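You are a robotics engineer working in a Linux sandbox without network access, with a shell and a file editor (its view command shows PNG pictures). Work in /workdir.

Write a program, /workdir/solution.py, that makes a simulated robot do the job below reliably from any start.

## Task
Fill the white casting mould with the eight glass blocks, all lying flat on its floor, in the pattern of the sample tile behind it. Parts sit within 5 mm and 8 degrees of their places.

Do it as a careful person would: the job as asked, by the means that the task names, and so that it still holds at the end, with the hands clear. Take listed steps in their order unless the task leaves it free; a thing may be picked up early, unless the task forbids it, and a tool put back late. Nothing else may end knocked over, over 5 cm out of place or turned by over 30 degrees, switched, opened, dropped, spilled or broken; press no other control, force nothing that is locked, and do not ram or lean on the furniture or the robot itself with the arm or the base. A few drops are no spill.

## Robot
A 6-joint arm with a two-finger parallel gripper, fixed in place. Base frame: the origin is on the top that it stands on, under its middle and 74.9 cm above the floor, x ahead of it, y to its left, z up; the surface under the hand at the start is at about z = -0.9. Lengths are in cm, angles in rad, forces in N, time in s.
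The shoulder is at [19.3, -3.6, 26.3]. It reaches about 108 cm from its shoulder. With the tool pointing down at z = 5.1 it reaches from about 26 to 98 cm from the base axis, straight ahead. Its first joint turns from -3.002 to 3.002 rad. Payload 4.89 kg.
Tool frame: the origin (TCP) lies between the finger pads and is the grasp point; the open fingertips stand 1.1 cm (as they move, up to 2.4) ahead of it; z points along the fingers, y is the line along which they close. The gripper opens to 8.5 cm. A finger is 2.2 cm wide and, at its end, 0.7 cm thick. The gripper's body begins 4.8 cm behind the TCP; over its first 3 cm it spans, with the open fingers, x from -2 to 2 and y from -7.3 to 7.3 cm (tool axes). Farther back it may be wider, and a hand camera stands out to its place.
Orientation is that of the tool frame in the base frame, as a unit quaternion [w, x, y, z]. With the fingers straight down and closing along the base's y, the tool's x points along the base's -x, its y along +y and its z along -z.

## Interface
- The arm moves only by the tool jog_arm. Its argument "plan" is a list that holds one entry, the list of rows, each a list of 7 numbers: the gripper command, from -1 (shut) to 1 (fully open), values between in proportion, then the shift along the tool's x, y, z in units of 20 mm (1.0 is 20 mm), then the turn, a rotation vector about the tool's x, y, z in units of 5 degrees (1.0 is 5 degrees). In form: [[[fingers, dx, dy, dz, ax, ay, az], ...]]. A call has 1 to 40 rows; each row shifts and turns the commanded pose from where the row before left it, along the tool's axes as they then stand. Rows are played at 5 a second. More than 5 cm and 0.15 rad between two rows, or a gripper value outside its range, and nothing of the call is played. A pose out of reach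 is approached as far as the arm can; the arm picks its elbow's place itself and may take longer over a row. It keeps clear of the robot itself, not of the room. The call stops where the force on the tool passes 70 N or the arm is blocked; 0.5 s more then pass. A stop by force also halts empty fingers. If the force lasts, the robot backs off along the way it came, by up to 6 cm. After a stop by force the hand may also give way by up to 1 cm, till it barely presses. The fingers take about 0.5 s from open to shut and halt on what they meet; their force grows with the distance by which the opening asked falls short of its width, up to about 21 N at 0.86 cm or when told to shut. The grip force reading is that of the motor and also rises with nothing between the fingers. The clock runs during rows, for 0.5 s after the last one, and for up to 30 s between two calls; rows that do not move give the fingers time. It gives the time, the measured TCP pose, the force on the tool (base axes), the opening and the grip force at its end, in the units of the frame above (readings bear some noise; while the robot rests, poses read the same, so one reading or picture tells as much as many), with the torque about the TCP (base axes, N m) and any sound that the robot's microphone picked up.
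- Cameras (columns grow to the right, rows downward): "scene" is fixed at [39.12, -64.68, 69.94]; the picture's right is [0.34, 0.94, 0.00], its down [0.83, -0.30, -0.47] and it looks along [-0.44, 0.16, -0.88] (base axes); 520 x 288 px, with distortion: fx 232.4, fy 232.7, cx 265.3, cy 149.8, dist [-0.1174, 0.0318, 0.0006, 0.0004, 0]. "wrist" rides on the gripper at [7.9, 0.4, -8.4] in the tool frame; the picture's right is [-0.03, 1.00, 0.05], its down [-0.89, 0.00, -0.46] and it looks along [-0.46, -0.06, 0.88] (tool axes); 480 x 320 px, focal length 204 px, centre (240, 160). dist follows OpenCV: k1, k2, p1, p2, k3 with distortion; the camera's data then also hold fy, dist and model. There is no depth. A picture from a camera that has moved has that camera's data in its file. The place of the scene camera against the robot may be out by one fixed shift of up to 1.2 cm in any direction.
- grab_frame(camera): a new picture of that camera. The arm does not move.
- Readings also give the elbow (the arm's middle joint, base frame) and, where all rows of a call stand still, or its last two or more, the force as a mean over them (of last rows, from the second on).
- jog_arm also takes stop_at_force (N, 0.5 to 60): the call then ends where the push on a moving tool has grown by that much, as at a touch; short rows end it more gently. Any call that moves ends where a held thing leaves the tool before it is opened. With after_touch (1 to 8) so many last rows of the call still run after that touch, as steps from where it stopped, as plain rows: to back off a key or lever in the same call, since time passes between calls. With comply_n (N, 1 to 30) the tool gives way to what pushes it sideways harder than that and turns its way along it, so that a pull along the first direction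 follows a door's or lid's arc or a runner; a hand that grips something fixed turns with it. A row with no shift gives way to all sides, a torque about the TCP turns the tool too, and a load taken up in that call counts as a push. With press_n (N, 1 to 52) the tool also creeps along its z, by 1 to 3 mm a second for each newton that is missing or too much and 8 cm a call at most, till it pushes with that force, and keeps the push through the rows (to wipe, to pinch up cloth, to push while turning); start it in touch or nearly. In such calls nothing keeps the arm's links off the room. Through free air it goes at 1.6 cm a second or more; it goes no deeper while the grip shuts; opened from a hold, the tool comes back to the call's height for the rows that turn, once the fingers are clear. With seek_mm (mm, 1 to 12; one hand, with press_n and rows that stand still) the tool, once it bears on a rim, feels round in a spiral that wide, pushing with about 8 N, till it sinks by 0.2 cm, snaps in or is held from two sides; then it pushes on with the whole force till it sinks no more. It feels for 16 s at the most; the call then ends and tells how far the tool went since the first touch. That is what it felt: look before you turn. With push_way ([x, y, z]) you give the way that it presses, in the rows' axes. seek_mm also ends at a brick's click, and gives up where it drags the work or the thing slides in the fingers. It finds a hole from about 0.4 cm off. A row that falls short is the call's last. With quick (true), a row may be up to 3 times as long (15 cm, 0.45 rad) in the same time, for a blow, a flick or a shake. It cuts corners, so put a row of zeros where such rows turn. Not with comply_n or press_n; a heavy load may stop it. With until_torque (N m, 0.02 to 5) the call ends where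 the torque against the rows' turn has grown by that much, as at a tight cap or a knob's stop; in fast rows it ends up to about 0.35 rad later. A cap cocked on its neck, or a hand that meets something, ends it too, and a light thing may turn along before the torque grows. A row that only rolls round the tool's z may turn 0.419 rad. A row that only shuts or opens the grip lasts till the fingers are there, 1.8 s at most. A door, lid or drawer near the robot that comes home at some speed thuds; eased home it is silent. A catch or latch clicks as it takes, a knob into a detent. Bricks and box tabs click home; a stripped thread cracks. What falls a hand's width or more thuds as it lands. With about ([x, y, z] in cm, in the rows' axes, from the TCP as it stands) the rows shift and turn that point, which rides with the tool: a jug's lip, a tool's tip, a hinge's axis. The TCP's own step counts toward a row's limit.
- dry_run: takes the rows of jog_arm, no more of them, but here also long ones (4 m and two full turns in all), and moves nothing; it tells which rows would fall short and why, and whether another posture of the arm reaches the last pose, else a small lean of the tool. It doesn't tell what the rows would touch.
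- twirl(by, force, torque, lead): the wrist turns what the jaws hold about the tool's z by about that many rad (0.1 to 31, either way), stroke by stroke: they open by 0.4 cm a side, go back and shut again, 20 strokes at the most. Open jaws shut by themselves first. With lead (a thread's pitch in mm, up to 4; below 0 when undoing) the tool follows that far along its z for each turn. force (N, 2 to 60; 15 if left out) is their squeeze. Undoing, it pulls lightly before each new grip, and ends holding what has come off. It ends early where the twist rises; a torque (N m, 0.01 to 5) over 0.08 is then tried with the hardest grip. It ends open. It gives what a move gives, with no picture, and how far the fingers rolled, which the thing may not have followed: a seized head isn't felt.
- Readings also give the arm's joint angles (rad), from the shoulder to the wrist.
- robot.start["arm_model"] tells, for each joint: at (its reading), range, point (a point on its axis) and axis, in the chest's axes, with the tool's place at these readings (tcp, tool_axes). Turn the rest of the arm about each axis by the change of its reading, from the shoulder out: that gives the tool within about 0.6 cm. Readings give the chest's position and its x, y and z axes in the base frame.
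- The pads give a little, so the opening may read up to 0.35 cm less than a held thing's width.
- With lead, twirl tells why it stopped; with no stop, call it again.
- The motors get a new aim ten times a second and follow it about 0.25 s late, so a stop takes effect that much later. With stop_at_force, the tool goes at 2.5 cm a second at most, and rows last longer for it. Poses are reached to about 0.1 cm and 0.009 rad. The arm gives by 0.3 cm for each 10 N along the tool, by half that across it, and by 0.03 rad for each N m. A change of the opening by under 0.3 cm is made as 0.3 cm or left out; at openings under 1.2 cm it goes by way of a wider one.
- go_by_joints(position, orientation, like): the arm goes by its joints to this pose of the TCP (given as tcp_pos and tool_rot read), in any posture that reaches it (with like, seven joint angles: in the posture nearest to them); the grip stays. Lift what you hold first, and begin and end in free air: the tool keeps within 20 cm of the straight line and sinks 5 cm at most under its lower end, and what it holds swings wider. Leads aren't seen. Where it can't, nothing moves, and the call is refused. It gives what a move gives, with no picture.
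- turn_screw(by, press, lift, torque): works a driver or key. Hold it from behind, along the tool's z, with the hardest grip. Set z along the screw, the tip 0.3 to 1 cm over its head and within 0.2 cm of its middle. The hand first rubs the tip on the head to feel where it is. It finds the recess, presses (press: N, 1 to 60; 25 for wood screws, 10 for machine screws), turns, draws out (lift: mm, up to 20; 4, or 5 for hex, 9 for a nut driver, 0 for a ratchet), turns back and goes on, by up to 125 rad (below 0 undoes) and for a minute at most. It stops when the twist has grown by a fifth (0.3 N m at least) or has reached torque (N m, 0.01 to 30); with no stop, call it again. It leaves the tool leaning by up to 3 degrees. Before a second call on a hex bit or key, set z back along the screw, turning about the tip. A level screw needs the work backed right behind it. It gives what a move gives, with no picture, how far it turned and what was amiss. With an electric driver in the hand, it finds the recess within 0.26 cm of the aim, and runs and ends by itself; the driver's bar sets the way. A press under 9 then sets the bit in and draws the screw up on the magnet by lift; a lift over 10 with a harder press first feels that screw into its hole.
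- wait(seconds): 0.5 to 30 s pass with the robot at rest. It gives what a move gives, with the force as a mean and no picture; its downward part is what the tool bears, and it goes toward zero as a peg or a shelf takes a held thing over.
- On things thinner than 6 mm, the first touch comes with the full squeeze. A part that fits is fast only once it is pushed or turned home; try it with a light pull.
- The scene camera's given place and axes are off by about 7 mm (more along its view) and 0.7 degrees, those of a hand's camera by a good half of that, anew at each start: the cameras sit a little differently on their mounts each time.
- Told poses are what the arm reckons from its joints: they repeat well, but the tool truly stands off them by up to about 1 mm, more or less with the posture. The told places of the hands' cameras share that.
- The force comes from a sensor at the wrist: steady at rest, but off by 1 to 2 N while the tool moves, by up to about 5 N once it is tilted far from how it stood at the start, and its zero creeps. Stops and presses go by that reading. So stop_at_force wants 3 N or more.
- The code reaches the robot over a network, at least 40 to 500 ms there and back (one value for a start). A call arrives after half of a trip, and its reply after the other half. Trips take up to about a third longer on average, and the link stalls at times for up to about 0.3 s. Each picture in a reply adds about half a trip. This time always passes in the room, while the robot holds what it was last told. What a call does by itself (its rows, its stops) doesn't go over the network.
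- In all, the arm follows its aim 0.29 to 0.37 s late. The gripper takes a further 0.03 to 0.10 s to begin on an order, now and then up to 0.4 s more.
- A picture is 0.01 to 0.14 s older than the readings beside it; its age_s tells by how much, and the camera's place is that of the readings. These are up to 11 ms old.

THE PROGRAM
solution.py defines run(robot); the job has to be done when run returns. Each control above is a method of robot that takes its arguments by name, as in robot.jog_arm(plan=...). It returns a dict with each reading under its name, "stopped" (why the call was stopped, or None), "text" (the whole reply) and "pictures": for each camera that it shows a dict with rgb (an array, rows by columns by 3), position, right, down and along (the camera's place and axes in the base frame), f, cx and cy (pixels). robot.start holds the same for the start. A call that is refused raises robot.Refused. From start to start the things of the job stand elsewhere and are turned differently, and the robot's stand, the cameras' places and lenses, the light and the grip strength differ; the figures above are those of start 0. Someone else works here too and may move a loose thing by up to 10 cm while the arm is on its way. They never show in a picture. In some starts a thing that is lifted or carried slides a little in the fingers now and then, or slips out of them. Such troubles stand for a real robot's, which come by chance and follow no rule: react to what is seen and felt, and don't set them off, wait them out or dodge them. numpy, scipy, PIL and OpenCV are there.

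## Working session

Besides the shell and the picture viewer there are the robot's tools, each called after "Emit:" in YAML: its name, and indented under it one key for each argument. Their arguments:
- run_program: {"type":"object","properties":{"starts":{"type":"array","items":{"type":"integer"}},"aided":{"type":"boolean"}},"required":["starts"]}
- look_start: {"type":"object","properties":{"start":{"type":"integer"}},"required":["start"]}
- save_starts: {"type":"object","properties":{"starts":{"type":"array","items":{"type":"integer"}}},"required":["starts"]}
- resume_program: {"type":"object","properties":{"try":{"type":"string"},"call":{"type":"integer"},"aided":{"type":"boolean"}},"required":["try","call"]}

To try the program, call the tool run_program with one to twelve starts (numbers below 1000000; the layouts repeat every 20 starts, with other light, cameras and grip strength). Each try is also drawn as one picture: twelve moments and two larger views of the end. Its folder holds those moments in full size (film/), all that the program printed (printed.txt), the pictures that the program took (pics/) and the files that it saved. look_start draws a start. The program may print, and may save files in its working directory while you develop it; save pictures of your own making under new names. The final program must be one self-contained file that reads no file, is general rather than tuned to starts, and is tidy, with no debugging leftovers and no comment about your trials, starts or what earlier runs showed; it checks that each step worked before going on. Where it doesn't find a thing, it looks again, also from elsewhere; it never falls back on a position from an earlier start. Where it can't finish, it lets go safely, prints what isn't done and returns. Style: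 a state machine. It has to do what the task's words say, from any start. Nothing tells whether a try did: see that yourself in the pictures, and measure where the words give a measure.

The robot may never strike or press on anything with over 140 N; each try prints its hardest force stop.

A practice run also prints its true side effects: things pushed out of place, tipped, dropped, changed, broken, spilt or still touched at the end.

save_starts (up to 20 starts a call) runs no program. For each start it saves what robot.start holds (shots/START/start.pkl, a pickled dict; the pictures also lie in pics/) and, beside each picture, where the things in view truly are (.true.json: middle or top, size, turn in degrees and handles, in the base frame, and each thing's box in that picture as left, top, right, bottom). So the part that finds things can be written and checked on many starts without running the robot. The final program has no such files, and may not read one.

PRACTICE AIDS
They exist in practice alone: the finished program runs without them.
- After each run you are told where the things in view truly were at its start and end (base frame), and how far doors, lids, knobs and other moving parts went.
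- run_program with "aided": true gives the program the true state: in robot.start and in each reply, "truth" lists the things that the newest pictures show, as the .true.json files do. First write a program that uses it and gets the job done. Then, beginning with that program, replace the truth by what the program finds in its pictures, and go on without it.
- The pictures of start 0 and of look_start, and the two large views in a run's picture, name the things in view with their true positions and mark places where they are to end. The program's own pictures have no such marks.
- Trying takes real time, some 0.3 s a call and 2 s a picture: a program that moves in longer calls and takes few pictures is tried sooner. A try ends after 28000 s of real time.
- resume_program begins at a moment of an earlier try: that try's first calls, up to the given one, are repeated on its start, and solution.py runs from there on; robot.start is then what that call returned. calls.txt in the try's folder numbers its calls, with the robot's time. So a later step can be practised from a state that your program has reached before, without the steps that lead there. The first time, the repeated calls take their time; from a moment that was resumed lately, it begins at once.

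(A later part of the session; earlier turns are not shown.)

View /tmp/v.png

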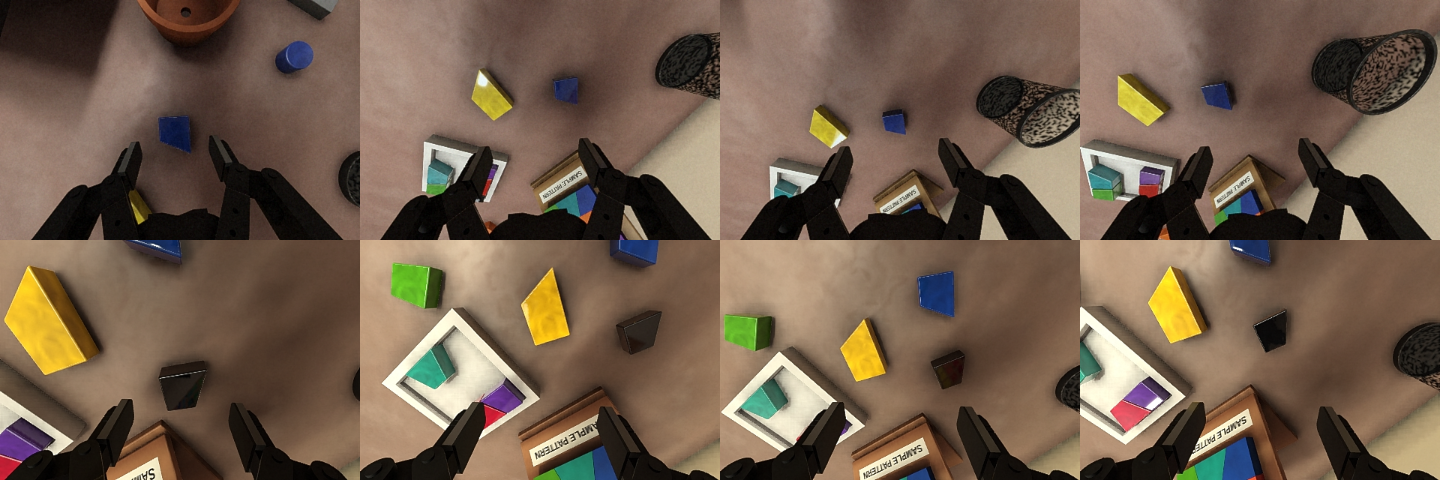

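View /workdir/runs/042_start226/film.png

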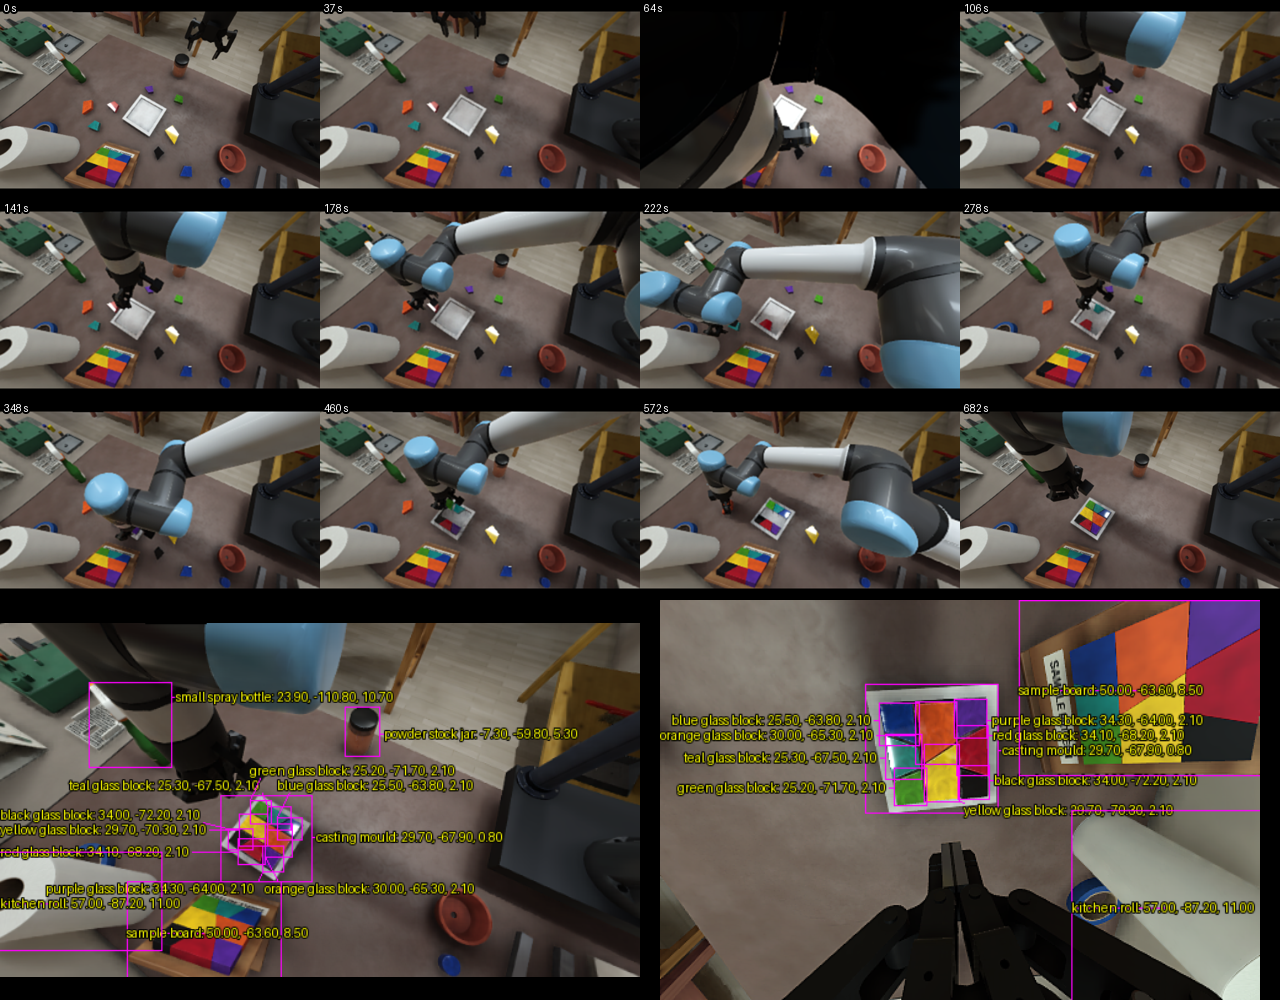

